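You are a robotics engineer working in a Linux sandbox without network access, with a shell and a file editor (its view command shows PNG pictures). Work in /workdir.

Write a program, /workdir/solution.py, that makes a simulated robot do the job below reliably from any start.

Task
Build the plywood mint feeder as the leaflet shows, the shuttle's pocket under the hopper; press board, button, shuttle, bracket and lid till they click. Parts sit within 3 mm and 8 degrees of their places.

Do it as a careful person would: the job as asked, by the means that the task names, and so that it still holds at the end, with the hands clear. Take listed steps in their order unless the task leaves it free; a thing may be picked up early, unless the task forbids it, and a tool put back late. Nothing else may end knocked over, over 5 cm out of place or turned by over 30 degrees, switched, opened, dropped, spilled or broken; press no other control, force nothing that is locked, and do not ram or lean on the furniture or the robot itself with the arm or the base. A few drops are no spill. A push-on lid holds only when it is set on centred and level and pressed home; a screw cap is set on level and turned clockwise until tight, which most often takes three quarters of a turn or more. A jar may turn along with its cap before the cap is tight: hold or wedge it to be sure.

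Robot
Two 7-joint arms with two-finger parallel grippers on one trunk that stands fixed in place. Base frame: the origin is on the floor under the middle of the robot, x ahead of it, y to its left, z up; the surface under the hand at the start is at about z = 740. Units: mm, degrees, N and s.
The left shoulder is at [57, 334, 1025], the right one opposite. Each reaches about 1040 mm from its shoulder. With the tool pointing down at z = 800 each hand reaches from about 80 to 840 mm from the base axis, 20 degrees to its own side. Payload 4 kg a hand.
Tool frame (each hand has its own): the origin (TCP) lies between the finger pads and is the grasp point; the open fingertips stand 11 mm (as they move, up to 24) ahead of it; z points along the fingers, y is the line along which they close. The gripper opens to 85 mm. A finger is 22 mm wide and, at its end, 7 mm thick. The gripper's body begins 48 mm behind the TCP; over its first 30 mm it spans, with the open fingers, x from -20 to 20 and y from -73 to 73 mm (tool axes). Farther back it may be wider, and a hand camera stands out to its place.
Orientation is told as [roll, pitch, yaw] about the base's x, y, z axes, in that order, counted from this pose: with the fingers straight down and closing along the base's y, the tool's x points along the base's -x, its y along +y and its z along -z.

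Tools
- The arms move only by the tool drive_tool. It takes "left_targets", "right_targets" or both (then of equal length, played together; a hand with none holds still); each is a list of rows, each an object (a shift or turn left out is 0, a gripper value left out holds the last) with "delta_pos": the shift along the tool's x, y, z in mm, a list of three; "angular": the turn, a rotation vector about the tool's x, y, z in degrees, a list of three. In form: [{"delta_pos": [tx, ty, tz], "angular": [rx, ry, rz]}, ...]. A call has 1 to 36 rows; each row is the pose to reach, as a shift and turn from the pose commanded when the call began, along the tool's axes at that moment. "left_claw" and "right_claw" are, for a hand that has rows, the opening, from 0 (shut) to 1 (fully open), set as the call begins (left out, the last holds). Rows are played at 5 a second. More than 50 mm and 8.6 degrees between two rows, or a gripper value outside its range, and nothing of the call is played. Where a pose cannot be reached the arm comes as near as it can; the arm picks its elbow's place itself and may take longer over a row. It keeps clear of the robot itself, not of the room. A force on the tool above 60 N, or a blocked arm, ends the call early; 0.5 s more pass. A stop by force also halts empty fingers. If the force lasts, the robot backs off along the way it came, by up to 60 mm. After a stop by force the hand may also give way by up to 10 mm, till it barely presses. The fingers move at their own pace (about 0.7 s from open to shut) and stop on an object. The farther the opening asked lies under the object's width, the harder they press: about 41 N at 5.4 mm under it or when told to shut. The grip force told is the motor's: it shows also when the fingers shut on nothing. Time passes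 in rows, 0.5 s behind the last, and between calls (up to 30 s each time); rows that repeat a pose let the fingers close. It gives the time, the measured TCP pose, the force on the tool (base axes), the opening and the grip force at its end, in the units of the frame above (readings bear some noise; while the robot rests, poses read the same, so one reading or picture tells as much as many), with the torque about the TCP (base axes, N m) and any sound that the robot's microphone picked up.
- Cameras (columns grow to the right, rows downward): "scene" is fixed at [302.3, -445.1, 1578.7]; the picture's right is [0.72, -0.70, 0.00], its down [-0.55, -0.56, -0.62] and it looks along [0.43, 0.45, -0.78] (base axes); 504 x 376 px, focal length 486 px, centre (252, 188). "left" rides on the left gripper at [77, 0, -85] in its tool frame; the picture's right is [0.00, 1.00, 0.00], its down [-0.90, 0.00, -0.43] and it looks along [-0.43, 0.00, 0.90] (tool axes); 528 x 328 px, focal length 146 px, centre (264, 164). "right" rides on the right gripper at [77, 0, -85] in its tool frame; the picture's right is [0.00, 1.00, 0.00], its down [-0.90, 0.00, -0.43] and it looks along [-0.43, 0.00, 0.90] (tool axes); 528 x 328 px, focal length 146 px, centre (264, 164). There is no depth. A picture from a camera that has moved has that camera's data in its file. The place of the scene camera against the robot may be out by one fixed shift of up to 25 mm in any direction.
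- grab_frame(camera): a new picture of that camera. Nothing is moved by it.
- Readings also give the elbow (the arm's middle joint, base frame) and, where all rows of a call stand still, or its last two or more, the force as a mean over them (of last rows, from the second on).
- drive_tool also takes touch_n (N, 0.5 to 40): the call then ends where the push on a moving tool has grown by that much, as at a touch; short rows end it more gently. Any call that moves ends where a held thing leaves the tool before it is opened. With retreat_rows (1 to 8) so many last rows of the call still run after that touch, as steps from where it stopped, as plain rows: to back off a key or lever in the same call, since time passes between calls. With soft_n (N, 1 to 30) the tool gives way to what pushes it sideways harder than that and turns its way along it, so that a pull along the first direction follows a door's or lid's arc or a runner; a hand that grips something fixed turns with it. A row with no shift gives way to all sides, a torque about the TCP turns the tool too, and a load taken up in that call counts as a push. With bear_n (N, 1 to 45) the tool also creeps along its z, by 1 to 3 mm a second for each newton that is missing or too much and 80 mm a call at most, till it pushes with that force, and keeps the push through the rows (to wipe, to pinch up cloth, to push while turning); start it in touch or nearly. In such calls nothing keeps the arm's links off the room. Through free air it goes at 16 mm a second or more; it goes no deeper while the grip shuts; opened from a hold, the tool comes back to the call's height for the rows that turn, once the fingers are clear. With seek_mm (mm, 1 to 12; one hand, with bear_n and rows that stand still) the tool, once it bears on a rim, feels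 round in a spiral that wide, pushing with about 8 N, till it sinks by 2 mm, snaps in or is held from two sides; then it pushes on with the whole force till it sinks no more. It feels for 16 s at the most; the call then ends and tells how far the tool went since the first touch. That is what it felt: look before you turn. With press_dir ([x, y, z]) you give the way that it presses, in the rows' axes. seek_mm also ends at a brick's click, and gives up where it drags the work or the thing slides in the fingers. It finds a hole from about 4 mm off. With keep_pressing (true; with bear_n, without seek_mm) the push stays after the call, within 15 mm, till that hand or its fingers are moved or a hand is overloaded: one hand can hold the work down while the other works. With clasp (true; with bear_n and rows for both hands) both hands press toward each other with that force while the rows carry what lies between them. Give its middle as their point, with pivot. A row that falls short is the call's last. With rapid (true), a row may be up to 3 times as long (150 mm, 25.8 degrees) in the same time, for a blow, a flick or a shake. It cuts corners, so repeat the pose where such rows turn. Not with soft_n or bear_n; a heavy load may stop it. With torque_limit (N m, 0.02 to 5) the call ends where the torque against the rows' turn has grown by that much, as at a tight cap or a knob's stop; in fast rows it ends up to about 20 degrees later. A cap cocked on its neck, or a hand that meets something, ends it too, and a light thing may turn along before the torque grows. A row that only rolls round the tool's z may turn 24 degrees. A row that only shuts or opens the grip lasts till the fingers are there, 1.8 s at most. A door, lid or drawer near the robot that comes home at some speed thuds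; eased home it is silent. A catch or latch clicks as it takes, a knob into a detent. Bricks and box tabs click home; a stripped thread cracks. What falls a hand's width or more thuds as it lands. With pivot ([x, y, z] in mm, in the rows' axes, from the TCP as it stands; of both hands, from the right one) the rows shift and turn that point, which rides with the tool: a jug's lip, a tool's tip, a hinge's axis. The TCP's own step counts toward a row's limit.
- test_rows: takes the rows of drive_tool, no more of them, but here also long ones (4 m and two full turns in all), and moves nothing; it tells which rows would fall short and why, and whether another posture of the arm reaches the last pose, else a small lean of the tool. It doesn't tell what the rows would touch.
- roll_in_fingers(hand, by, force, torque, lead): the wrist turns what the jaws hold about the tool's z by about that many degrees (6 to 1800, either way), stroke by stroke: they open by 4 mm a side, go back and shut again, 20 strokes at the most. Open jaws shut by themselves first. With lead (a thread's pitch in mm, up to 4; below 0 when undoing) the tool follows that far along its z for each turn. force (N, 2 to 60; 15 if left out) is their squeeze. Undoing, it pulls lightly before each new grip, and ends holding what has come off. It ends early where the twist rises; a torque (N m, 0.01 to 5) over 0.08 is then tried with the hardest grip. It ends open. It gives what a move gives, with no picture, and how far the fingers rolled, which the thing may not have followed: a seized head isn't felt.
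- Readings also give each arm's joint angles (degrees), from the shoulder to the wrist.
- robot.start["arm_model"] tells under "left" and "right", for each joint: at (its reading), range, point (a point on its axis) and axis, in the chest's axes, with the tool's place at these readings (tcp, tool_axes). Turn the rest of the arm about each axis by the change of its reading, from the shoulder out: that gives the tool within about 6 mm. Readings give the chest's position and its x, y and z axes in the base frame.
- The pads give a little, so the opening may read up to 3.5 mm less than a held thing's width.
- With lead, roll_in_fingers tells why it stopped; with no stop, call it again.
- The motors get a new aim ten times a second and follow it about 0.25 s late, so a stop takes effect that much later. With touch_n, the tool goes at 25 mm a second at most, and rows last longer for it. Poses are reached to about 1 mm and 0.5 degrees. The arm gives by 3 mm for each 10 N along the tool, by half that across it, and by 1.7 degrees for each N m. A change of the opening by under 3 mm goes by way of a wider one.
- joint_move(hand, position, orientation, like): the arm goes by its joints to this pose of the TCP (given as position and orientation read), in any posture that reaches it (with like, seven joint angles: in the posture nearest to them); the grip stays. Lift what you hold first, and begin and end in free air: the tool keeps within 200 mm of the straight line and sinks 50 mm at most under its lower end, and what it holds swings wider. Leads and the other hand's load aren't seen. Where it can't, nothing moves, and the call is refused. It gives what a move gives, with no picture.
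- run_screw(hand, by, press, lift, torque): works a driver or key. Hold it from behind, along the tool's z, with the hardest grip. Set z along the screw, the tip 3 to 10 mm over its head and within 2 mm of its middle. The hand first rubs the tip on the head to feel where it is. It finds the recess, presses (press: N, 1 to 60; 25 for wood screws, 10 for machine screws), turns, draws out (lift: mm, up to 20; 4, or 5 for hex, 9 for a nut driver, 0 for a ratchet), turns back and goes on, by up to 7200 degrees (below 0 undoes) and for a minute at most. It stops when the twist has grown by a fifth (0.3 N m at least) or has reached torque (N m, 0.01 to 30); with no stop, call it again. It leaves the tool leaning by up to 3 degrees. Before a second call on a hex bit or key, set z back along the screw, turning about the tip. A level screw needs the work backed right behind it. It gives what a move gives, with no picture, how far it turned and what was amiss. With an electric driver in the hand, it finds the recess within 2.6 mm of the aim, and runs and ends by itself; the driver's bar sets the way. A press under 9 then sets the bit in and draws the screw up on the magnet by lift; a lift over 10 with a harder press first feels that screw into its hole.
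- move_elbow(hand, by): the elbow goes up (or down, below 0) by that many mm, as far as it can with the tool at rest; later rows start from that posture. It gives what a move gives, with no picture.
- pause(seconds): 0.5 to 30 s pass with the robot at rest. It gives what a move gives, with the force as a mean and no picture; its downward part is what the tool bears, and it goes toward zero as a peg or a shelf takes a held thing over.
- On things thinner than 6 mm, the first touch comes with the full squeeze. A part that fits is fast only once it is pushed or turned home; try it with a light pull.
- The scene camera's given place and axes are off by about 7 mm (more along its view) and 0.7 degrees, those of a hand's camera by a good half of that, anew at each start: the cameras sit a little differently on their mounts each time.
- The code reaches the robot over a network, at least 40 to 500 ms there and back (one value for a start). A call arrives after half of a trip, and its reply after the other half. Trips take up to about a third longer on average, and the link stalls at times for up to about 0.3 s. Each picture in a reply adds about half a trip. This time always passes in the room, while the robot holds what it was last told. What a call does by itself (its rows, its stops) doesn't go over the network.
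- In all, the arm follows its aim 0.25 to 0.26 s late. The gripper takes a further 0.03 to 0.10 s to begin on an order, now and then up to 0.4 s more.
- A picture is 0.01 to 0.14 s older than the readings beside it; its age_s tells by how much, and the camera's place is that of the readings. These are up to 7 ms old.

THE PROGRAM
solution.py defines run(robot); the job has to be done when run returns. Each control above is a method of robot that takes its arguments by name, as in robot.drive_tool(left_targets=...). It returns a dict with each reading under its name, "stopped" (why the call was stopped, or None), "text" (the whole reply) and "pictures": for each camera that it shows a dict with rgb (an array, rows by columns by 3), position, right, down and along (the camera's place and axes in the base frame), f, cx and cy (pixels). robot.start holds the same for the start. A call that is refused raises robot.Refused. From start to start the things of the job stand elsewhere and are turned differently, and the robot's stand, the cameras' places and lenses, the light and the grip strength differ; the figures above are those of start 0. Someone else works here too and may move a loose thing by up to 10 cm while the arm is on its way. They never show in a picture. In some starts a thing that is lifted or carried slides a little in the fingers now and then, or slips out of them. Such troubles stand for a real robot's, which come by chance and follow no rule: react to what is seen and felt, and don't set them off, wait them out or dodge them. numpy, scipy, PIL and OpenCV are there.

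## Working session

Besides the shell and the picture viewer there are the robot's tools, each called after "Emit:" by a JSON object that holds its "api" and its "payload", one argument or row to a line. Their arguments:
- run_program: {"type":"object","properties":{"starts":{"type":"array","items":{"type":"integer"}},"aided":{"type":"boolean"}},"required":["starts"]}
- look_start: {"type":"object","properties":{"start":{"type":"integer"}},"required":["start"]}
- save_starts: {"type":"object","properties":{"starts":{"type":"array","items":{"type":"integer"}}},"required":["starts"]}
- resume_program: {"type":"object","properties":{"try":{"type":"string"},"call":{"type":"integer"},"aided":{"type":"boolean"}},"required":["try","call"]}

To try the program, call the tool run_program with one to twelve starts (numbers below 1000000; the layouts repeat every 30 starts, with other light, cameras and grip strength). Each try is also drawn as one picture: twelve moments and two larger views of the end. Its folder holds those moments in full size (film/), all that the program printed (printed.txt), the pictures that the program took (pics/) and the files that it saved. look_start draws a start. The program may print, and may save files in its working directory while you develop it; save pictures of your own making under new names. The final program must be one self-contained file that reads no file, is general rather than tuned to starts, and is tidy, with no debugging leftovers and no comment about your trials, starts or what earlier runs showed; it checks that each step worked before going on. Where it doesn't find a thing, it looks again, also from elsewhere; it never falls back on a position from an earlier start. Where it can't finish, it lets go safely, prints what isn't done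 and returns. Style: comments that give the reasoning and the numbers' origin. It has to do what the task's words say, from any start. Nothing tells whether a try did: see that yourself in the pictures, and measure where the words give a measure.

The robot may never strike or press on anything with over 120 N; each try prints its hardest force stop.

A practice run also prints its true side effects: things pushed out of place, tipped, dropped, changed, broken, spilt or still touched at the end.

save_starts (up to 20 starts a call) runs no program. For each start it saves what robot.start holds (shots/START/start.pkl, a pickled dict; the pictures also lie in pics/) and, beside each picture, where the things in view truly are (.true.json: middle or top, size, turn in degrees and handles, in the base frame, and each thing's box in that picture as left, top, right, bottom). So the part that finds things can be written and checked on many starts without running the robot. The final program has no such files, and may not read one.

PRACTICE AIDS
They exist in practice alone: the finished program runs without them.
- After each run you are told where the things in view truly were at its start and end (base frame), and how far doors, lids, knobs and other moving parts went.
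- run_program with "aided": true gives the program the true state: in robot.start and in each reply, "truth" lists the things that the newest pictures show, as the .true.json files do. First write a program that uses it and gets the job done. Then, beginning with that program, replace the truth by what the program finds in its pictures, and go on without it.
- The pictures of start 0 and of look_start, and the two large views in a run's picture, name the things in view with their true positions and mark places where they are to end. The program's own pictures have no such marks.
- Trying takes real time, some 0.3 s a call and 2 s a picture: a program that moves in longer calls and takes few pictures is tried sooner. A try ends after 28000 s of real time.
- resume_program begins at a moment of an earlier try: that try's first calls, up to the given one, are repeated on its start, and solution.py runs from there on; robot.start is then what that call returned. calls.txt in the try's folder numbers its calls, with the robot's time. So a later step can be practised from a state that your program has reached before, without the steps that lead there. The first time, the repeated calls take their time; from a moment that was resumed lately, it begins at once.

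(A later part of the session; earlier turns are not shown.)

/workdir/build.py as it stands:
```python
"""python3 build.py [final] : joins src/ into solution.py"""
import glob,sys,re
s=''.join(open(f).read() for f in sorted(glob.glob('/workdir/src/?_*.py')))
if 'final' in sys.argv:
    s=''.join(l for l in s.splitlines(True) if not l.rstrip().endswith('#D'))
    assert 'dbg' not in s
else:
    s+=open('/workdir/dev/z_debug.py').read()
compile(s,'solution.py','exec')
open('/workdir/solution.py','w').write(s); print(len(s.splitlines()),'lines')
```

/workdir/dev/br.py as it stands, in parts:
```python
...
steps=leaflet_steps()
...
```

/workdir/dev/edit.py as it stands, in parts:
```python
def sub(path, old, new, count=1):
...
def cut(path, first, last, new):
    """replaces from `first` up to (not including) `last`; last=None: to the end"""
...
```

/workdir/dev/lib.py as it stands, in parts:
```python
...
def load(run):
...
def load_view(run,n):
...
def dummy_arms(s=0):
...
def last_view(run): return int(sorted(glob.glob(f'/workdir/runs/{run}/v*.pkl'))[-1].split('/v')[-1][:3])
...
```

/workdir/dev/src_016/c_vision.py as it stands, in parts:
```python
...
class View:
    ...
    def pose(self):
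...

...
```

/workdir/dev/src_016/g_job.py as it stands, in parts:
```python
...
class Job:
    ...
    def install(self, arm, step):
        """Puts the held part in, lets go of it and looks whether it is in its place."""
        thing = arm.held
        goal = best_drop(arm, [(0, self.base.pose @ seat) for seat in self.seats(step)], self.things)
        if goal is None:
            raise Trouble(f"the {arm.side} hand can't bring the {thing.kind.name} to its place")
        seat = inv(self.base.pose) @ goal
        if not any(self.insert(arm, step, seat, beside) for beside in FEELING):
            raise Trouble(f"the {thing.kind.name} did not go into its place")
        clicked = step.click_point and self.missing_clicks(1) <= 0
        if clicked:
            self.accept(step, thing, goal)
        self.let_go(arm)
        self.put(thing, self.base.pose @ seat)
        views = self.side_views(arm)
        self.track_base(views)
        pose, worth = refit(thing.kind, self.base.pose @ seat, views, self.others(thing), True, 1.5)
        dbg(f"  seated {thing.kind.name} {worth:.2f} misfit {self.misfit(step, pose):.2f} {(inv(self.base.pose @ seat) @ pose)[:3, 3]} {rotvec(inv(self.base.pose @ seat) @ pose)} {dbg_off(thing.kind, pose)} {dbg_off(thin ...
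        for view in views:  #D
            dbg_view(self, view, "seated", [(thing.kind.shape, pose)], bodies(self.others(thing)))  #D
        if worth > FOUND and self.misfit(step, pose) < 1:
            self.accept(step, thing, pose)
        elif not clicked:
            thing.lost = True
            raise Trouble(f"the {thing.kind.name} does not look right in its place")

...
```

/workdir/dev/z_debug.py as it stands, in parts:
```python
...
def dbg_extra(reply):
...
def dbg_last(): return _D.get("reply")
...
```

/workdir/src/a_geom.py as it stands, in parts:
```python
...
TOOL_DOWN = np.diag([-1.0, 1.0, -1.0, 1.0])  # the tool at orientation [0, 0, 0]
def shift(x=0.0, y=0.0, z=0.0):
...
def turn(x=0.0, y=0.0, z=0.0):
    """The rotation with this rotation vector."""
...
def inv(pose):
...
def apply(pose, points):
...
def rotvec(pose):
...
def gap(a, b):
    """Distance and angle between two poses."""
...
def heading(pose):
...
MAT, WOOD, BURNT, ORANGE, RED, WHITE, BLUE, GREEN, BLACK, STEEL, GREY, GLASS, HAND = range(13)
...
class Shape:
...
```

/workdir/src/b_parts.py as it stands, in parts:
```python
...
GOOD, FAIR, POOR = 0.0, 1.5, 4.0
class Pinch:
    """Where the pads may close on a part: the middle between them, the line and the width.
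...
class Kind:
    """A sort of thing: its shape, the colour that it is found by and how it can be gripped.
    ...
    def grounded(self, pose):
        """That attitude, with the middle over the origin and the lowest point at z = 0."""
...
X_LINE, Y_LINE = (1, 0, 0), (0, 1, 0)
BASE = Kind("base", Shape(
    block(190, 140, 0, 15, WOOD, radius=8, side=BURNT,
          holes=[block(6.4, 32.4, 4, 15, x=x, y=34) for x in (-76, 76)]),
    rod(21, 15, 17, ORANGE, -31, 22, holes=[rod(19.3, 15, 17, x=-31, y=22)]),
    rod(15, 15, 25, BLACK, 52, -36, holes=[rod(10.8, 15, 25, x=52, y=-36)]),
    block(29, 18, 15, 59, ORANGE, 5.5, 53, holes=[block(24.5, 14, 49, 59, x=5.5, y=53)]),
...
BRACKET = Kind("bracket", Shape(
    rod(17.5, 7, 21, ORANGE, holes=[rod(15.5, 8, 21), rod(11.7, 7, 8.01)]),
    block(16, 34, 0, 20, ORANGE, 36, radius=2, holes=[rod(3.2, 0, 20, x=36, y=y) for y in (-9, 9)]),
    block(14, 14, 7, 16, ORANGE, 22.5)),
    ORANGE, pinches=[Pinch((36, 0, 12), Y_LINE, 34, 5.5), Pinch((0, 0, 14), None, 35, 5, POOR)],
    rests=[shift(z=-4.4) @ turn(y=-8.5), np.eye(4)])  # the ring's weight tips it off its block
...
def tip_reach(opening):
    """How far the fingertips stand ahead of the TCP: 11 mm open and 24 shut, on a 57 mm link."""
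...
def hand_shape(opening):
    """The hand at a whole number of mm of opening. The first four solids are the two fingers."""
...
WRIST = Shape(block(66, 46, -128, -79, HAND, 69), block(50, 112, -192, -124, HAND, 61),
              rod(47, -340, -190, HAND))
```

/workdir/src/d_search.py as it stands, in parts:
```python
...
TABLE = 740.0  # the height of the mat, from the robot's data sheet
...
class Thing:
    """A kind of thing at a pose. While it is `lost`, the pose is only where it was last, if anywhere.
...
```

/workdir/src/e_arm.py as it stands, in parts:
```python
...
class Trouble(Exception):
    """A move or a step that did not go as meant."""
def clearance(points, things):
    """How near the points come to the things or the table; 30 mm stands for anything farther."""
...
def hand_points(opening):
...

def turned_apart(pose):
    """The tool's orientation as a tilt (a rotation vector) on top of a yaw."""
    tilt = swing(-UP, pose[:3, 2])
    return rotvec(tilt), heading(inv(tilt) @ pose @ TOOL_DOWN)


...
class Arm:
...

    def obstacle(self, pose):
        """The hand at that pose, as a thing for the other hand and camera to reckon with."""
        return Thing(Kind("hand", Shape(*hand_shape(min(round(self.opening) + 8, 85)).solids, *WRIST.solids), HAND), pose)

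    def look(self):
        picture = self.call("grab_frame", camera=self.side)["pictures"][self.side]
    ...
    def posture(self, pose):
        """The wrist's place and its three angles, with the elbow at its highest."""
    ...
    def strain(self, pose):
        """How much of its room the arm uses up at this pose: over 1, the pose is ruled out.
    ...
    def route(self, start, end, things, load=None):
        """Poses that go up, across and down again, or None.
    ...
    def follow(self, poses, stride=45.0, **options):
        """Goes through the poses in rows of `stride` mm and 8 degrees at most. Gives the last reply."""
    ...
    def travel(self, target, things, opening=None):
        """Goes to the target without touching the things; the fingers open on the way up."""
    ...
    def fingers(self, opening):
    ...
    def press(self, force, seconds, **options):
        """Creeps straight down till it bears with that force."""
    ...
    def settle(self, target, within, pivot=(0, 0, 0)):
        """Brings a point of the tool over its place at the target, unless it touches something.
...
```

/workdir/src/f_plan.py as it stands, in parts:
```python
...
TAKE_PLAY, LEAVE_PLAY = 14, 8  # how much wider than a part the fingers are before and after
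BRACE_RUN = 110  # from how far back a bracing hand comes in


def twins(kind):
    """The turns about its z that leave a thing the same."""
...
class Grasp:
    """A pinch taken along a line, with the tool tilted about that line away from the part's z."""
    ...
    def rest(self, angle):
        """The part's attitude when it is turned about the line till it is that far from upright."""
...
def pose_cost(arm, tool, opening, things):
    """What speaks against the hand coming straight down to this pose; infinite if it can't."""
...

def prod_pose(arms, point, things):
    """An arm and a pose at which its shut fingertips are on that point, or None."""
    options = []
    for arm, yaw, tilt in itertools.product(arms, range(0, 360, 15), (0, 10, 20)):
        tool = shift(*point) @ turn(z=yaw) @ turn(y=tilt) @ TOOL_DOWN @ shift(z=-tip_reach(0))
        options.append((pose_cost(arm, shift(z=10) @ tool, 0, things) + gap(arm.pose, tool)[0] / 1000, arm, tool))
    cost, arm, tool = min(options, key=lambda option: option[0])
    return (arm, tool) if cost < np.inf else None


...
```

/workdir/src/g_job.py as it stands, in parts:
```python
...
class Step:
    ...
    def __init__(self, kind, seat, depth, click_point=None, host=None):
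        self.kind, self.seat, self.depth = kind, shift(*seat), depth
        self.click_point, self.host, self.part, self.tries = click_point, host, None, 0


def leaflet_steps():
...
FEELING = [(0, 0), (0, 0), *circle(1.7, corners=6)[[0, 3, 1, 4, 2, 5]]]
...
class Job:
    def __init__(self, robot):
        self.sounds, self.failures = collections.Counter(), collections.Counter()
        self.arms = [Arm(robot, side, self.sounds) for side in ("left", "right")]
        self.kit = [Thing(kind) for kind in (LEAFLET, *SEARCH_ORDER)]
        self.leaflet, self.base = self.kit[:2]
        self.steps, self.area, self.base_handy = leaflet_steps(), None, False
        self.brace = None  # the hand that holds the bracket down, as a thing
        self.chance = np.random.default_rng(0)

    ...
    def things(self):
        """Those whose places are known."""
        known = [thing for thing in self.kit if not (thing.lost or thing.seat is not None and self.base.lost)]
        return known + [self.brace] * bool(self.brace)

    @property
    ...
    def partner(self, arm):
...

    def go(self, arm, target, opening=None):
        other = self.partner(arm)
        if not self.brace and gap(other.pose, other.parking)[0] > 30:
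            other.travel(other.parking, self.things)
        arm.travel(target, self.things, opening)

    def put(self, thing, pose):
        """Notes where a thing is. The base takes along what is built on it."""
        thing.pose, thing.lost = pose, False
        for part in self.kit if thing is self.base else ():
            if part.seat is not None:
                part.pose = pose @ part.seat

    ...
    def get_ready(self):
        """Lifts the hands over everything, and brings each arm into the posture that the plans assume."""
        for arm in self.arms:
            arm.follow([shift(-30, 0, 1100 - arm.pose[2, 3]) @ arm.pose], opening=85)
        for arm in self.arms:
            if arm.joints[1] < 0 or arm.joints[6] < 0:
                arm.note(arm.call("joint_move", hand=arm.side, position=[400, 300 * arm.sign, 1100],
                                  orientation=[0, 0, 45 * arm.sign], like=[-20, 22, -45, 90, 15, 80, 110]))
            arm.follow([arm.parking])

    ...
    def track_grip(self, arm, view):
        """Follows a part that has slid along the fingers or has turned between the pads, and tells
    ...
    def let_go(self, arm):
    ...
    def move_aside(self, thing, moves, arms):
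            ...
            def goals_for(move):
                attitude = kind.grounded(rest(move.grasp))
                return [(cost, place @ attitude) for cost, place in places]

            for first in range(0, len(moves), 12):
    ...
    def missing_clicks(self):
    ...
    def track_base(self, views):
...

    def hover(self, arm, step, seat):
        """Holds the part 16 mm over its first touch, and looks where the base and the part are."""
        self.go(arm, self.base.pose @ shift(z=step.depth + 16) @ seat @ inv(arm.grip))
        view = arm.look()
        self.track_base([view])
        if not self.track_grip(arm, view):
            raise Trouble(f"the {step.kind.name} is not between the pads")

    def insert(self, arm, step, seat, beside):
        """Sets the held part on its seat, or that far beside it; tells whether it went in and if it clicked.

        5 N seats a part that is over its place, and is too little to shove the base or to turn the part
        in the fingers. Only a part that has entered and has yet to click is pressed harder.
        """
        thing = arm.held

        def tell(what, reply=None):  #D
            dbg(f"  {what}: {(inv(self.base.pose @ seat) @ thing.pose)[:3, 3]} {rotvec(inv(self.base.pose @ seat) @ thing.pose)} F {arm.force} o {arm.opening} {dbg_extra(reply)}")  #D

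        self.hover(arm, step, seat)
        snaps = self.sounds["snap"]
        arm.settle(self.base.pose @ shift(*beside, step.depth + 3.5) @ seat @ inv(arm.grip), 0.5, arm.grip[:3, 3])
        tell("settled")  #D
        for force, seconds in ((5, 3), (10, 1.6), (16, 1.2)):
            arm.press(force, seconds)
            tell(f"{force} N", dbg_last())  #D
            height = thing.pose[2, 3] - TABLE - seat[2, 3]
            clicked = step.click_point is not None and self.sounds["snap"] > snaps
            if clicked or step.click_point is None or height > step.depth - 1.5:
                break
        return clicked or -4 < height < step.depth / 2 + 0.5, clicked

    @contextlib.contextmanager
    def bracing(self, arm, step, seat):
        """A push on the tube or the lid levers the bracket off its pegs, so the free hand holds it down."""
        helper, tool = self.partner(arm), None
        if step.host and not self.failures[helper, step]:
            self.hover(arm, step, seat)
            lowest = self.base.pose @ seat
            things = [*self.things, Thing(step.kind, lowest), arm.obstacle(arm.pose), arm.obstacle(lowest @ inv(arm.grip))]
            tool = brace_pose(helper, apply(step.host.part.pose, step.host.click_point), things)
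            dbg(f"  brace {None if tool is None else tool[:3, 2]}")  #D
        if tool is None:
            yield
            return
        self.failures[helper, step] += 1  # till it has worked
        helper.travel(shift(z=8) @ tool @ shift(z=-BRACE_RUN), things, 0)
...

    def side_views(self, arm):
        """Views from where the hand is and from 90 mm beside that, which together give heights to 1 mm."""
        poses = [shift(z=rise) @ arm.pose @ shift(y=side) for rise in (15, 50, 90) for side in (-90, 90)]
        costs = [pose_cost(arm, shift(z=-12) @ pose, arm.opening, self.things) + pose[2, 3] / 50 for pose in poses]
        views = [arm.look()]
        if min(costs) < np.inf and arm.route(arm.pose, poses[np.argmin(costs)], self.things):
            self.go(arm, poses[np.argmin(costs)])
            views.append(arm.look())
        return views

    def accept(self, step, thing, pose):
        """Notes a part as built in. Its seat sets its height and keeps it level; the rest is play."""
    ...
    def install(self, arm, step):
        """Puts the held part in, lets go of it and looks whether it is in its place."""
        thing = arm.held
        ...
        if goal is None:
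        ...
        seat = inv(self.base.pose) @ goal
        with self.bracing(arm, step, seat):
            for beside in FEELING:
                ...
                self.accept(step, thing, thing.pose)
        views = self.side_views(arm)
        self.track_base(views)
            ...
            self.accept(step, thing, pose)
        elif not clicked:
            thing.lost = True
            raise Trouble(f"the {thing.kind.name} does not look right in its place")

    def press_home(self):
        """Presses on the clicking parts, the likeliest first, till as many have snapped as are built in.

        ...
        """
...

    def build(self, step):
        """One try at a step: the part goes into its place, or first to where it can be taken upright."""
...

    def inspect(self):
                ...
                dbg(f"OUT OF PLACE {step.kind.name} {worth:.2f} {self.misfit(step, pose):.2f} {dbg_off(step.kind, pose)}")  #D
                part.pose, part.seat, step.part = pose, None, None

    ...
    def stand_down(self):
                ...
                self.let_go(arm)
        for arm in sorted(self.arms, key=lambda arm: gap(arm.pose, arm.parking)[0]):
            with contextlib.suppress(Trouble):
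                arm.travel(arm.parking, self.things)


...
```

```bash
cd /workdir && cat /tmp/br.txt; pkill -f dev/br.py; cat > dev/br2.py <<'EOF'
exec(open('/workdir/dev/lib.py').read())
arms=dummy_arms(); steps=leaflet_steps()
v=load_view('016_start9',58); base=[t for t in v.things if t.kind is BASE][0]
fixed=[t for t in v.things if not t.kind.pinches]+[base]
helper,arm=arms
for n in (9,10):
    step=steps[n]; things=fixed+[Thing(s.kind,base.pose@s.seat) for s in steps[:n]]
    for a in arms: a.pose=a.parking; a.opening=85
    pinch=step.kind.pinches[0]; arm.opening=pinch.width
    g=Grasp(step.kind,pinch,np.array([1.,0,0]),0); seat=base.pose@step.seat
    for tw in twins(step.kind)[::3]:
        tool=g.tool(seat@tw); c=pose_cost(arm,tool,pinch.width+8,things)
        if c==np.inf: continue
        hov=shift(z=step.depth+16)
        th=things+[Thing(step.kind,seat),Thing(step.kind,hov@seat),arm.obstacle(tool),arm.obstacle(hov@tool)]
        point=apply(base.pose@steps[8].seat,steps[8].click_point); res=[]
        for yaw, tilt, roll in itertools.product(range(0, 360, 15), (45, 60,70), range(0, 360, 90)):
            T = turn(z=yaw) @ turn(y=tilt) @ TOOL_DOWN @ turn(z=roll)
            corners = apply(T, hand_shape(0).corners)
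            T = shift(*point - corners[corners[:, 2] < corners[:, 2].min() + 0.5].mean(0)) @ T
            way = [shift(z=8) @ T @ shift(z=-back) for back in (0, BRACE_RUN)]
            st=[helper.strain(w) for w in way]
            if st[0]<1:
                res.append((round(clearance(apply(way[0],hand_points(0)),th),1),yaw,tilt,roll,np.round(st,2).tolist(),np.round(helper.posture(way[1])[0]).tolist()))
        res.sort(reverse=True); print(step.kind.name,round(turned_apart(tool)[1]),round(c,1)); [print('   ',r) for r in res[:3]]
EOF
OMP_NUM_THREADS=1 python3 dev/br2.py
```

```text
015_start0 [420. -58.] -90 tl:-0.8/-0.7 tr:NONE/NONE ll:-0.7/-0.7 lr:NONE/NONE 4.9s
015_start1 [499. -20.] -60 tl:-0.8/-0.8 tr:NONE/NONE ll:-0.8/-0.8 lr:NONE/0.2 6.0s
015_start2 [542. -19.] -90 tl:-0.8/-0.7 tr:NONE/-0.0 ll:-0.7/-0.7 lr:0.2/-0.0 6.4s
tube -180 0.2
    (np.float64(4.7), 195, 70, 180, [0.88, 1.11], [132.0, -167.0, 1009.0])
    (np.float64(3.6), 210, 60, 180, [0.98, 1.1], [203.0, -250.0, 1078.0])
    (np.float64(3.6), 210, 60, 0, [0.98, 1.1], [203.0, -250.0, 1078.0])
tube -135 0.2
    (np.float64(8.0), 210, 60, 180, [0.98, 1.1], [203.0, -250.0, 1078.0])
    (np.float64(8.0), 195, 70, 180, [0.88, 1.11], [132.0, -167.0, 1009.0])
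    (np.float64(8.0), 195, 60, 180, [0.82, 1.03], [165.0, -158.0, 1078.0])
tube -90 0.2
    (np.float64(8.0), 210, 60, 270, [0.97, 1.09], [210.0, -246.0, 1077.0])
    (np.float64(8.0), 210, 60, 180, [0.98, 1.1], [203.0, -250.0, 1078.0])
    (np.float64(8.0), 210, 60, 90, [0.97, 1.09], [210.0, -246.0, 1077.0])
tube -45 0.3
    (np.float64(4.7), 195, 70, 180, [0.88, 1.11], [132.0, -167.0, 1009.0])
    (np.float64(3.6), 210, 60, 180, [0.98, 1.1], [203.0, -250.0, 1078.0])
    (np.float64(1.8), 180, 70, 180, [0.91, 1.14], [118.0, -60.0, 1009.0])
tube 0 0.8
    (np.float64(4.7), 195, 70, 180, [0.88, 1.11], [132.0, -167.0, 1009.0])
    (np.float64(3.6), 210, 60, 180, [0.98, 1.1], [203.0, -250.0, 1078.0])
    (np.float64(3.6), 210, 60, 0, [0.98, 1.1], [203.0, -250.0, 1078.0])
tube 90 0.5
    (np.float64(8.0), 210, 60, 270, [0.97, 1.09], [210.0, -246.0, 1077.0])
    (np.float64(8.0), 210, 60, 180, [0.98, 1.1], [203.0, -250.0, 1078.0])
    (np.float64(8.0), 210, 60, 90, [0.97, 1.09], [210.0, -246.0, 1077.0])
tube 135 0.2
    (np.float64(4.7), 195, 70, 180, [0.88, 1.11], [132.0, -167.0, 1009.0])
    (np.float64(3.6), 210, 60, 180, [0.98, 1.1], [203.0, -250.0, 1078.0])
    (np.float64(1.8), 180, 70, 180, [0.91, 1.14], [118.0, -60.0, 1009.0])
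lid -180 0.7
    (np.float64(8.0), 210, 60, 180, [0.98, 1.1], [203.0, -250.0, 1078.0])
    (np.float64(8.0), 210, 60, 0, [0.98, 1.1], [203.0, -250.0, 1078.0])
    (np.float64(8.0), 195, 70, 180, [0.88, 1.11], [132.0, -167.0, 1009.0])
lid -135 0.7
    (np.float64(8.0), 210, 60, 270, [0.97, 1.09], [210.0, -246.0, 1077.0])
    (np.float64(8.0), 210, 60, 180, [0.98, 1.1], [203.0, -250.0, 1078.0])
    (np.float64(8.0), 210, 60, 90, [0.97, 1.09], [210.0, -246.0, 1077.0])
lid -90 0.7
    (np.float64(8.0), 210, 60, 270, [0.97, 1.09], [210.0, -246.0, 1077.0])
    (np.float64(8.0), 210, 60, 180, [0.98, 1.1], [203.0, -250.0, 1078.0])
    (np.float64(8.0), 210, 60, 90, [0.97, 1.09], [210.0, -246.0, 1077.0])
lid -45 0.7
    (np.float64(8.0), 210, 60, 180, [0.98, 1.1], [203.0, -250.0, 1078.0])
    (np.float64(8.0), 195, 70, 180, [0.88, 1.11], [132.0, -167.0, 1009.0])
    (np.float64(8.0), 195, 60, 180, [0.82, 1.03], [165.0, -158.0, 1078.0])
lid 0 1.3
    (np.float64(8.0), 210, 60, 180, [0.98, 1.1], [203.0, -250.0, 1078.0])
    (np.float64(8.0), 210, 60, 0, [0.98, 1.1], [203.0, -250.0, 1078.0])
    (np.float64(8.0), 195, 70, 180, [0.88, 1.11], [132.0, -167.0, 1009.0])
lid 90 0.9
    (np.float64(8.0), 210, 60, 270, [0.97, 1.09], [210.0, -246.0, 1077.0])
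    (np.float64(8.0), 210, 60, 180, [0.98, 1.1], [203.0, -250.0, 1078.0])
    (np.float64(8.0), 210, 60, 90, [0.97, 1.09], [210.0, -246.0, 1077.0])
lid 135 0.7
    (np.float64(8.0), 210, 60, 180, [0.98, 1.1], [203.0, -250.0, 1078.0])
    (np.float64(8.0), 195, 70, 180, [0.88, 1.11], [132.0, -167.0, 1009.0])
    (np.float64(8.0), 195, 60, 180, [0.82, 1.03], [165.0, -158.0, 1078.0])
```

```bash
cd /workdir && python3 - <<'EOF'
exec(open('/workdir/dev/edit.py').read())
sub(F, "BRACE_RUN = 110  # from how far back a bracing hand comes in\n", "")
cut(F, "def prod_pose(", None, '''def prod_pose(arms, point, things, tilts):
    """An arm and a pose at which the lowest edge of its shut fingertips is on that point, or None.
    The hand best leans to its own side."""
    options = []
    for arm, yaw, tilt in itertools.product(arms, range(0, 360, 15), tilts):
        tool = shift(*point) @ turn(z=yaw) @ turn(y=tilt) @ TOOL_DOWN @ shift(11 * np.sign(tilt), 0, -tip_reach(0))
        options.append((pose_cost(arm, shift(z=10) @ tool, 0, things) + arm.sign * tool[1, 2], arm, tool))
    cost, arm, tool = min(options, key=lambda option: option[0])
    return (arm, tool) if cost < np.inf else None
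''')
sub(B, "Pinch((0, 0, 14), None, 35, 5, POOR)]", "Pinch((0, 0, 14), None, 35, 5, POOR),\n                     Pinch((13.2, 0, 14), X_LINE, 61.5, 6, POOR)]")
sub(E, '''    def obstacle(self, pose):
        """The hand at that pose, as a thing for the other hand and camera to reckon with."""
        return Thing(Kind("hand", Shape(*hand_shape(min(round(self.opening) + 8, 85)).solids, *WRIST.solids), HAND), pose)

''', '')
sub(E, '''def turned_apart(''', '''def hand_at(pose, opening):
    """A hand, as a thing that is in the other hand's way."""
    return Thing(Kind("hand", Shape(*hand_shape(int(np.clip(opening, 0, 85))).solids, *WRIST.solids), HAND), pose)


def turned_apart(''')
sub(G, '''        self.brace = None  # the hand that holds the bracket down, as a thing
''', '')
sub(G, '''        known = [thing for thing in self.kit if not (thing.lost or thing.seat is not None and self.base.lost)]
        return known + [self.brace] * bool(self.brace)
''', '''        return [thing for thing in self.kit if not (thing.lost or thing.seat is not None and self.base.lost)]
''')
cut(G, "    def go(self", "    def put(self", '''    def travel(self, arm, target, opening=None):
        other = self.partner(arm)
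        arm.travel(target, [*self.things, hand_at(other.pose, other.opening)], opening)

    def park(self, arm):
        if gap(arm.pose, arm.parking)[0] > 30:
            self.travel(arm, arm.parking)

    def go(self, arm, target, opening=None):
        self.park(self.partner(arm))
        self.travel(arm, target, opening)

''')
cut(G, "    def hover(self", "    def side_views(self", '''    def insert(self, arm, step, seat, beside):
        """Sets the held part on its seat, or that far beside it, and tells whether it went in.

        5 N seats a part that is over its place, and is too little to shove the base or to turn the part
        in the fingers. Only a part that has entered and has yet to click is pressed harder. What the
        bracket bears is not pressed at all, since that levers it off its pegs: it drops the last 3 mm.
        """
        thing = arm.held

        def at(height):
            return self.base.pose @ shift(*beside, height) @ seat @ inv(arm.grip)

        def height():
            return thing.pose[2, 3] - TABLE - seat[2, 3]

        def tell(what, reply=None):  #D
            dbg(f"  {what}: {(inv(self.base.pose @ seat) @ thing.pose)[:3, 3]} {rotvec(inv(self.base.pose @ seat) @ thing.pose)} F {arm.force} o {arm.opening} {dbg_extra(reply)}")  #D

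        self.go(arm, at(step.depth + 16))
        view = arm.look()
        self.track_base([view])
        if not self.track_grip(arm, view):
            raise Trouble(f"the {step.kind.name} is not between the pads")
        arm.settle(at(step.depth + 3.5), 0.5, arm.grip[:3, 3])
        tell("settled")  #D
        snaps = self.sounds["snap"]
        if step.host:
            arm.follow([shift(z=3 - height()) @ arm.pose] * 2, 1.5, touch_n=3)
            tell("lowered", dbg_last())  #D
        for force, seconds in () if step.host else ((5, 3), (10, 1.6), (16, 1.2)):
            arm.press(force, seconds)
            tell(f"{force} N", dbg_last())  #D
            step.clicked = self.sounds["snap"] > snaps
            if step.clicked or step.click_point is None or height() > step.depth - 1.5:
                break
        return step.clicked or -4 < height() < step.depth / 2 + 0.5

''')
cut(G, "        with self.bracing(arm, step, seat):", "        views = self.side_views(arm)", '''        if not any(self.insert(arm, step, seat, beside) for beside in FEELING):
            raise Trouble(f"the {thing.kind.name} did not go into its place")
        self.let_go(arm)
        self.put(thing, self.base.pose @ seat)
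        if step.clicked:
            self.accept(step, thing, thing.pose)
''')
sub(G, "        elif not clicked:\n", "        elif not step.clicked:\n")
sub(G, "self.click_point, self.host, self.part, self.tries = click_point, host, None, 0", "self.click_point, self.host = click_point, host\n        self.part, self.clicked, self.tries = None, False, 0")
cut(G, "    def press_home(self", "    def build(self", '''    def prod_plan(self, step):
        """The (arm, pose) that presses a part home, and one that first holds its host down from the
        side, if it has a host and there is room for both hands."""
        point = apply(step.part.pose, step.click_point)
        for helper in self.arms if step.host else ():
            brace = prod_pose([helper], apply(step.host.part.pose, step.host.click_point), self.things, (-45, 45))
            prod = brace and prod_pose([self.partner(helper)], point, [*self.things, hand_at(brace[1], 0)], (-20, 0, 20))
            if prod and prod[0].route(prod[0].parking, shift(z=25) @ prod[1], [*self.things, hand_at(brace[1], 0)]):
                return prod, brace
        return prod_pose(self.arms, point, self.things, (-20, 0, 20)), None

    def prod(self, step):
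        """Presses on a part with shut fingertips, harder and harder till it clicks."""
        prod, brace = self.prod_plan(step)
        if not prod:
            raise Trouble(f"there is no way to press on the {step.kind.name}")
        arm, tool = prod
        if brace:
            self.go(brace[0], shift(z=25) @ brace[1], 0)
            brace[0].settle(shift(z=6) @ brace[1], 1.2)
            brace[0].press(12, 2, keep_pressing=True)
            dbg(f"brace {brace[0].side} {brace[1][:3, 2]} {(brace[0].pose - brace[1])[:3, 3]} {brace[0].force} {dbg_extra(dbg_last())}")  #D
        (self.travel if brace else self.go)(arm, shift(z=25) @ tool, 0)
        arm.settle(shift(z=6) @ tool, 1.2)
        snaps = self.sounds["snap"]
        for force in (4, 10, 16):
            if self.sounds["snap"] == snaps:
                arm.press(force, 2)
                dbg(f"prod {step.kind.name} {arm.side} {force} N {(arm.pose - tool)[:3, 3]} {arm.force} {dbg_extra(dbg_last())}")  #D
        step.clicked |= self.sounds["snap"] > snaps
        arm.follow([shift(z=25) @ arm.pose], 12)
        if brace:
            self.park(arm)
            brace[0].follow([shift(z=25) @ brace[0].pose], 12)

    def press_home(self):
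        """Presses on the clicking parts till as many have snapped as are built in: first on those that
        have not clicked yet. What pops out is most likely the bracket, also while the lid is pressed."""
        steps = [step for step in self.steps if step.part and step.click_point]
        bracket = [step for step in steps if step.kind is BRACKET]
        for step in [step for step in steps if not step.clicked] + bracket + steps[::-1] + bracket:
            if self.missing_clicks() > 0:
                self.prod(step)
        self.sounds["snap"] += self.missing_clicks()  # all are pressed now, heard or not

''')
sub(G, '''                attitude = kind.grounded(rest(move.grasp))
                return [(cost, place @ attitude) for cost, place in places]
''', '''                attitudes = [kind.grounded(rest(move.grasp) @ twin) for twin in twins(kind)[:max(1, kind.folds)]]
                return [(cost, place @ attitude) for cost, place in places for attitude in attitudes]
''')
sub(G, '''        for arm in sorted(self.arms, key=lambda arm: gap(arm.pose, arm.parking)[0]):
            with contextlib.suppress(Trouble):
                arm.travel(arm.parking, self.things)
''', '''        for arm in self.arms:
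            with contextlib.suppress(Trouble):
                self.park(arm)
''')
sub(G, "part.pose, part.seat, step.part = pose, None, None", "part.pose, part.seat, step.part, step.clicked = pose, None, None, False")
EOF
python3 build.py
cat > dev/br.py <<'EOF'
exec(open('/workdir/dev/lib.py').read())
def dbg(*a): pass
class R: pass
r=R(); r.start=pickle.load(open('/workdir/shots/0/start.pkl','rb'))
print([ (t, np.round(apply(turn(y=t)@TOOL_DOWN@shift(11*np.sign(t),0,-tip_reach(0)),hand_shape(0).corners)[:,2].min(),1)) for t in (-45,-20,0,20,45)])
for d in sorted(glob.glob('/workdir/runs/01[56]_start*')):
    run=d.split('/')[-1]
    v=load_view(run,last_view(run))
    base=[t for t in v.things if t.kind is BASE]
    if not base: continue
    job=Job(r); base=job.base=base[0]; t0=time.time()
    for a in job.arms: a.pose=a.parking; a.opening=0
    for s in job.steps: s.part=Thing(s.kind,base.pose@s.seat)
    job.kit=[t for t in v.things if not t.kind.pinches]+[base]+[s.part for s in job.steps]
    prod,brace=job.prod_plan(job.steps[-1])
    print(run,base.pose[:2,3].round(),round(heading(base.pose)),prod and (prod[0].side,prod[1][:3,2].round(1)),brace and (brace[0].side,brace[1][:3,2].round(1),round(brace[0].strain(brace[1]),2)),
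      [s.kind.name for s in job.steps[:-1] if s.click_point and not job.prod_plan(s)[0]],f"{time.time()-t0:.1f}s",flush=True)
EOF
OMP_NUM_THREADS=1 python3 dev/br.py
```

```text
2106 lines
[(-45, np.float64(0.0)), (-20, np.float64(0.0)), (0, np.float64(0.0)), (20, np.float64(0.0)), (45, np.float64(0.0))]
015_start0 [420. -58.] -90 ('left', array([-0. , -0.3, -0.9])) ('right', array([-0.2,  0.7, -0.7]), np.float64(0.41)) ['shuttle'] 5.5s
015_start1 [499. -20.] -60 ('left', array([-0. , -0.3, -0.9])) ('right', array([ 0. ,  0.7, -0.7]), np.float64(0.46)) ['shuttle'] 4.6s
015_start2 [542. -19.] -90 ('left', array([ 0.1, -0.3, -0.9])) ('right', array([-0.2,  0.7, -0.7]), np.float64(0.36)) ['shuttle'] 5.3s
015_start3 [420. 101.] -180 ('right', array([ 0. ,  0.3, -0.9])) ('left', array([ 0.4,  0.6, -0.7]), np.float64(0.85)) ['shuttle'] 4.2s
015_start4 [566.   4.] -92 ('left', array([ 0.2, -0.3, -0.9])) ('right', array([ 0. ,  0.7, -0.7]), np.float64(0.44)) ['shuttle'] 5.0s
015_start5 [405. -81.] -172 ('right', array([-0.2,  0.3, -0.9])) None ['shuttle'] 4.9s
016_start11 [400.  82.] 179 ('right', array([ 0. ,  0.3, -0.9])) ('left', array([ 0.4,  0.6, -0.7]), np.float64(0.9)) ['shuttle'] 4.0s
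016_start12 [360.  -1.] 91 ('right', array([-0.1,  0.3, -0.9])) ('left', array([-0.4, -0.6, -0.7]), np.float64(0.63)) ['shuttle'] 4.1s
016_start13 [580.   1.] 90 ('right', array([ 0. ,  0.3, -0.9])) ('left', array([-0. , -0.7, -0.7]), np.float64(0.46)) ['shuttle'] 4.0s
016_start14 [ 712. -134.] 13 ('right', array([ 0.3,  0.2, -0.9])) None ['shuttle', 'bracket'] 1.7s
016_start15 [413.  79.] 30 ('right', array([ 0. ,  0.3, -0.9])) ('left', array([-0.2, -0.7, -0.7]), np.float64(0.45)) ['shuttle'] 4.7s
016_start16 [522. -83.] -150 ('right', array([-0.3,  0.2, -0.9])) ('left', array([ 0.7, -0.2, -0.7]), np.float64(0.81)) ['shuttle'] 4.6s
016_start17 [401.  -0.] -89 ('left', array([-0. , -0.3, -0.9])) ('right', array([-0.2,  0.7, -0.7]), np.float64(0.44)) ['shuttle'] 5.9s
016_start18 [489. -91.] 67 ('right', array([ 0.1,  0.3, -0.9])) ('left', array([-0.2, -0.7, -0.7]), np.float64(0.5)) ['shuttle'] 5.4s
016_start6 [420.  41.] 0 ('right', array([ 0. ,  0.3, -0.9])) ('left', array([-0.2, -0.7, -0.7]), np.float64(0.4)) ['shuttle'] 5.3s
016_start7 [575.   6.] -77 ('left', array([ 0.2, -0.3, -0.9])) ('right', array([ 0.2,  0.7, -0.7]), np.float64(0.53)) ['shuttle'] 5.6s
016_start8 [362. 138.] -120 ('left', array([-0.2, -0.3, -0.9])) ('right', array([-0.2,  0.7, -0.7]), np.float64(0.62)) ['shuttle'] 5.6s
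016_start9 [501.  -0.] -90 ('left', array([-0. , -0.3, -0.9])) ('right', array([-0.2,  0.7, -0.7]), np.float64(0.39)) ['shuttle'] 5.6s
```

```bash
cd /workdir && ls -la . src dev && wc -l src/*.py solution.py && cat build.py
```

```text
.:
total 144
drwxr-xr-x  8 agent agent   4096 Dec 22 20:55 .
drwxr-xr-x 22 root  root    4096 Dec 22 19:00 ..
-rw-r--r--  1 agent agent    446 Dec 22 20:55 build.py
drwxr-xr-x  4 agent agent   4096 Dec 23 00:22 dev
drwxr-xr-x  2 agent agent   4096 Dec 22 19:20 pics
drwxr-xr-x 51 agent agent   4096 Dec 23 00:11 runs
drwxr-xr-x 22 agent agent   4096 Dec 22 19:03 shots
-rw-r--r--  1 agent agent 109841 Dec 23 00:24 solution.py
drwxr-xr-x  2 agent agent   4096 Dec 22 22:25 src
drwxr-xr-x  3 agent agent   4096 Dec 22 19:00 start0

dev:
total 18060
drwxr-xr-x 4 agent agent     4096 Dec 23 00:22 .
drwxr-xr-x 8 agent agent     4096 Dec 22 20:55 ..
-rw-r--r-- 1 agent agent     1004 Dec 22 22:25 b1.py
-rw-r--r-- 1 agent agent     1114 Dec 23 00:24 br.py
-rw-r--r-- 1 agent agent     1640 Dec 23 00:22 br2.py
-rw-r--r-- 1 agent agent      631 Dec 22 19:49 c1.py
-rw-r--r-- 1 agent agent 18255694 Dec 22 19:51 c2.pkl
-rw-r--r-- 1 agent agent     2226 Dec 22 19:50 c2.py
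-rw-r--r-- 1 agent agent      998 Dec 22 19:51 c3.py
-rw-r--r-- 1 agent agent      994 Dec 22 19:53 c4.py
-rw-r--r-- 1 agent agent     4553 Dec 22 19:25 cad.py
-rw-r--r-- 1 agent agent      848 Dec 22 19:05 e1.py
-rw-r--r-- 1 agent agent     1700 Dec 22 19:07 e2.py
-rw-r--r-- 1 agent agent     1005 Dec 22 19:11 e3.py
-rw-r--r-- 1 agent agent     1662 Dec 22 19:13 e4.py
-rw-r--r-- 1 agent agent     3136 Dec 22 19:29 e5.py
-rw-r--r-- 1 agent agent     1385 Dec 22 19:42 e6.py
-rw-r--r-- 1 agent agent      615 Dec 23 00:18 edit.py
-rw-r--r-- 1 agent agent     7519 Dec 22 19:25 fit0.py
-rw-r--r-- 1 agent agent     3171 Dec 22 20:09 found_008_start2.pkl
-rw-r--r-- 1 agent agent     3171 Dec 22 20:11 found_009_start0.pkl
-rw-r--r-- 1 agent agent     3171 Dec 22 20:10 found_009_start1.pkl
-rw-r--r-- 1 agent agent     2996 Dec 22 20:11 found_009_start10.pkl
-rw-r--r-- 1 agent agent     3171 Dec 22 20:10 found_009_start13.pkl
-rw-r--r-- 1 agent agent     3171 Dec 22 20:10 found_009_start16.pkl
-rw-r--r-- 1 agent agent     3171 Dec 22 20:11 found_009_start19.pkl
-rw-r--r-- 1 agent agent     3171 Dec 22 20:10 found_009_start5.pkl
-rw-r--r-- 1 agent agent     3171 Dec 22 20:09 found_009_start9.pkl
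-rw-r--r-- 1 agent agent     1199 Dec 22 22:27 g1.py
-rw-r--r-- 1 agent agent      403 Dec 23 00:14 l1.py
-rw-r--r-- 1 agent agent      913 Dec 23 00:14 l2.py
-rw-r--r-- 1 agent agent     3397 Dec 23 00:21 lib.py
-rw-r--r-- 1 agent agent     2553 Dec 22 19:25 m1.pkl
-rw-r--r-- 1 agent agent      917 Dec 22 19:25 m1.py
-rw-r--r-- 1 agent agent     3646 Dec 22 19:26 m2.pkl
-rw-r--r-- 1 agent agent     2675 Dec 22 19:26 m2.py
-rwxr-xr-x 1 agent agent      125 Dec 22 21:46 mk.sh
-rw-r--r-- 1 agent agent     2401 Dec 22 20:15 p1.py
-rw-r--r-- 1 agent agent     1412 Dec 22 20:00 s1.py
-rw-r--r-- 1 agent agent     1556 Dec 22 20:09 s2.py
-rw-r--r-- 1 agent agent     1042 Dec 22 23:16 seated.py
-rw-r--r-- 1 agent agent      639 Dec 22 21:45 sheet.py
-rw-r--r-- 1 agent agent     1332 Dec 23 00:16 sl2.py
-rw-r--r-- 1 agent agent     1020 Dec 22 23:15 slides.py
-rw-r--r-- 1 agent agent     1136 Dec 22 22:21 slips.py
drwxr-xr-x 2 agent agent     4096 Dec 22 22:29 src_015
drwxr-xr-x 2 agent agent     4096 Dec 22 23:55 src_016
-rw-r--r-- 1 agent agent     1384 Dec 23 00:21 to.py
-rw-r--r-- 1 agent agent      758 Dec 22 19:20 view.py
-rw-r--r-- 1 agent agent      809 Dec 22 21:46 x1.py
-rw-r--r-- 1 agent agent     1201 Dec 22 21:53 x2.py
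-rw-r--r-- 1 agent agent     2017 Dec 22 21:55 x3.py
-rw-r--r-- 1 agent agent      499 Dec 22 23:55 x4.py
-rw-r--r-- 1 agent agent     2528 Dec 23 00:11 x5.py
-rw-r--r-- 1 agent agent     2421 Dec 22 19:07 xlib.py
-rw-r--r-- 1 agent agent     5363 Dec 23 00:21 z_debug.py

src:
total 120
drwxr-xr-x 2 agent agent  4096 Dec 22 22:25 .
drwxr-xr-x 8 agent agent  4096 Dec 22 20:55 ..
-rw-r--r-- 1 agent agent  8900 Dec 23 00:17 a_geom.py
-rw-r--r-- 1 agent agent 10923 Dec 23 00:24 b_parts.py
-rw-r--r-- 1 agent agent 16271 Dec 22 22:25 c_vision.py
-rw-r--r-- 1 agent agent 13415 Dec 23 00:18 d_search.py
-rw-r--r-- 1 agent agent 11850 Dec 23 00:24 e_arm.py
-rw-r--r-- 1 agent agent 11054 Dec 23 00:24 f_plan.py
-rw-r--r-- 1 agent agent 32065 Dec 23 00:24 g_job.py
   219 src/a_geom.py
   210 src/b_parts.py
   294 src/c_vision.py
   264 src/d_search.py
   224 src/e_arm.py
   218 src/f_plan.py
   597 src/g_job.py
  2106 solution.py
  4132 total
"""python3 build.py [final] : joins src/ into solution.py"""
import glob,sys,re
s=''.join(open(f).read() for f in sorted(glob.glob('/workdir/src/?_*.py')))
if 'final' in sys.argv:
    s=''.join(l for l in s.splitlines(True) if not l.rstrip().endswith('#D'))
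    assert 'dbg' not in s
else:
    s+=open('/workdir/dev/z_debug.py').read()
compile(s,'solution.py','exec')
open('/workdir/solution.py','w').write(s); print(len(s.splitlines()),'lines')
```

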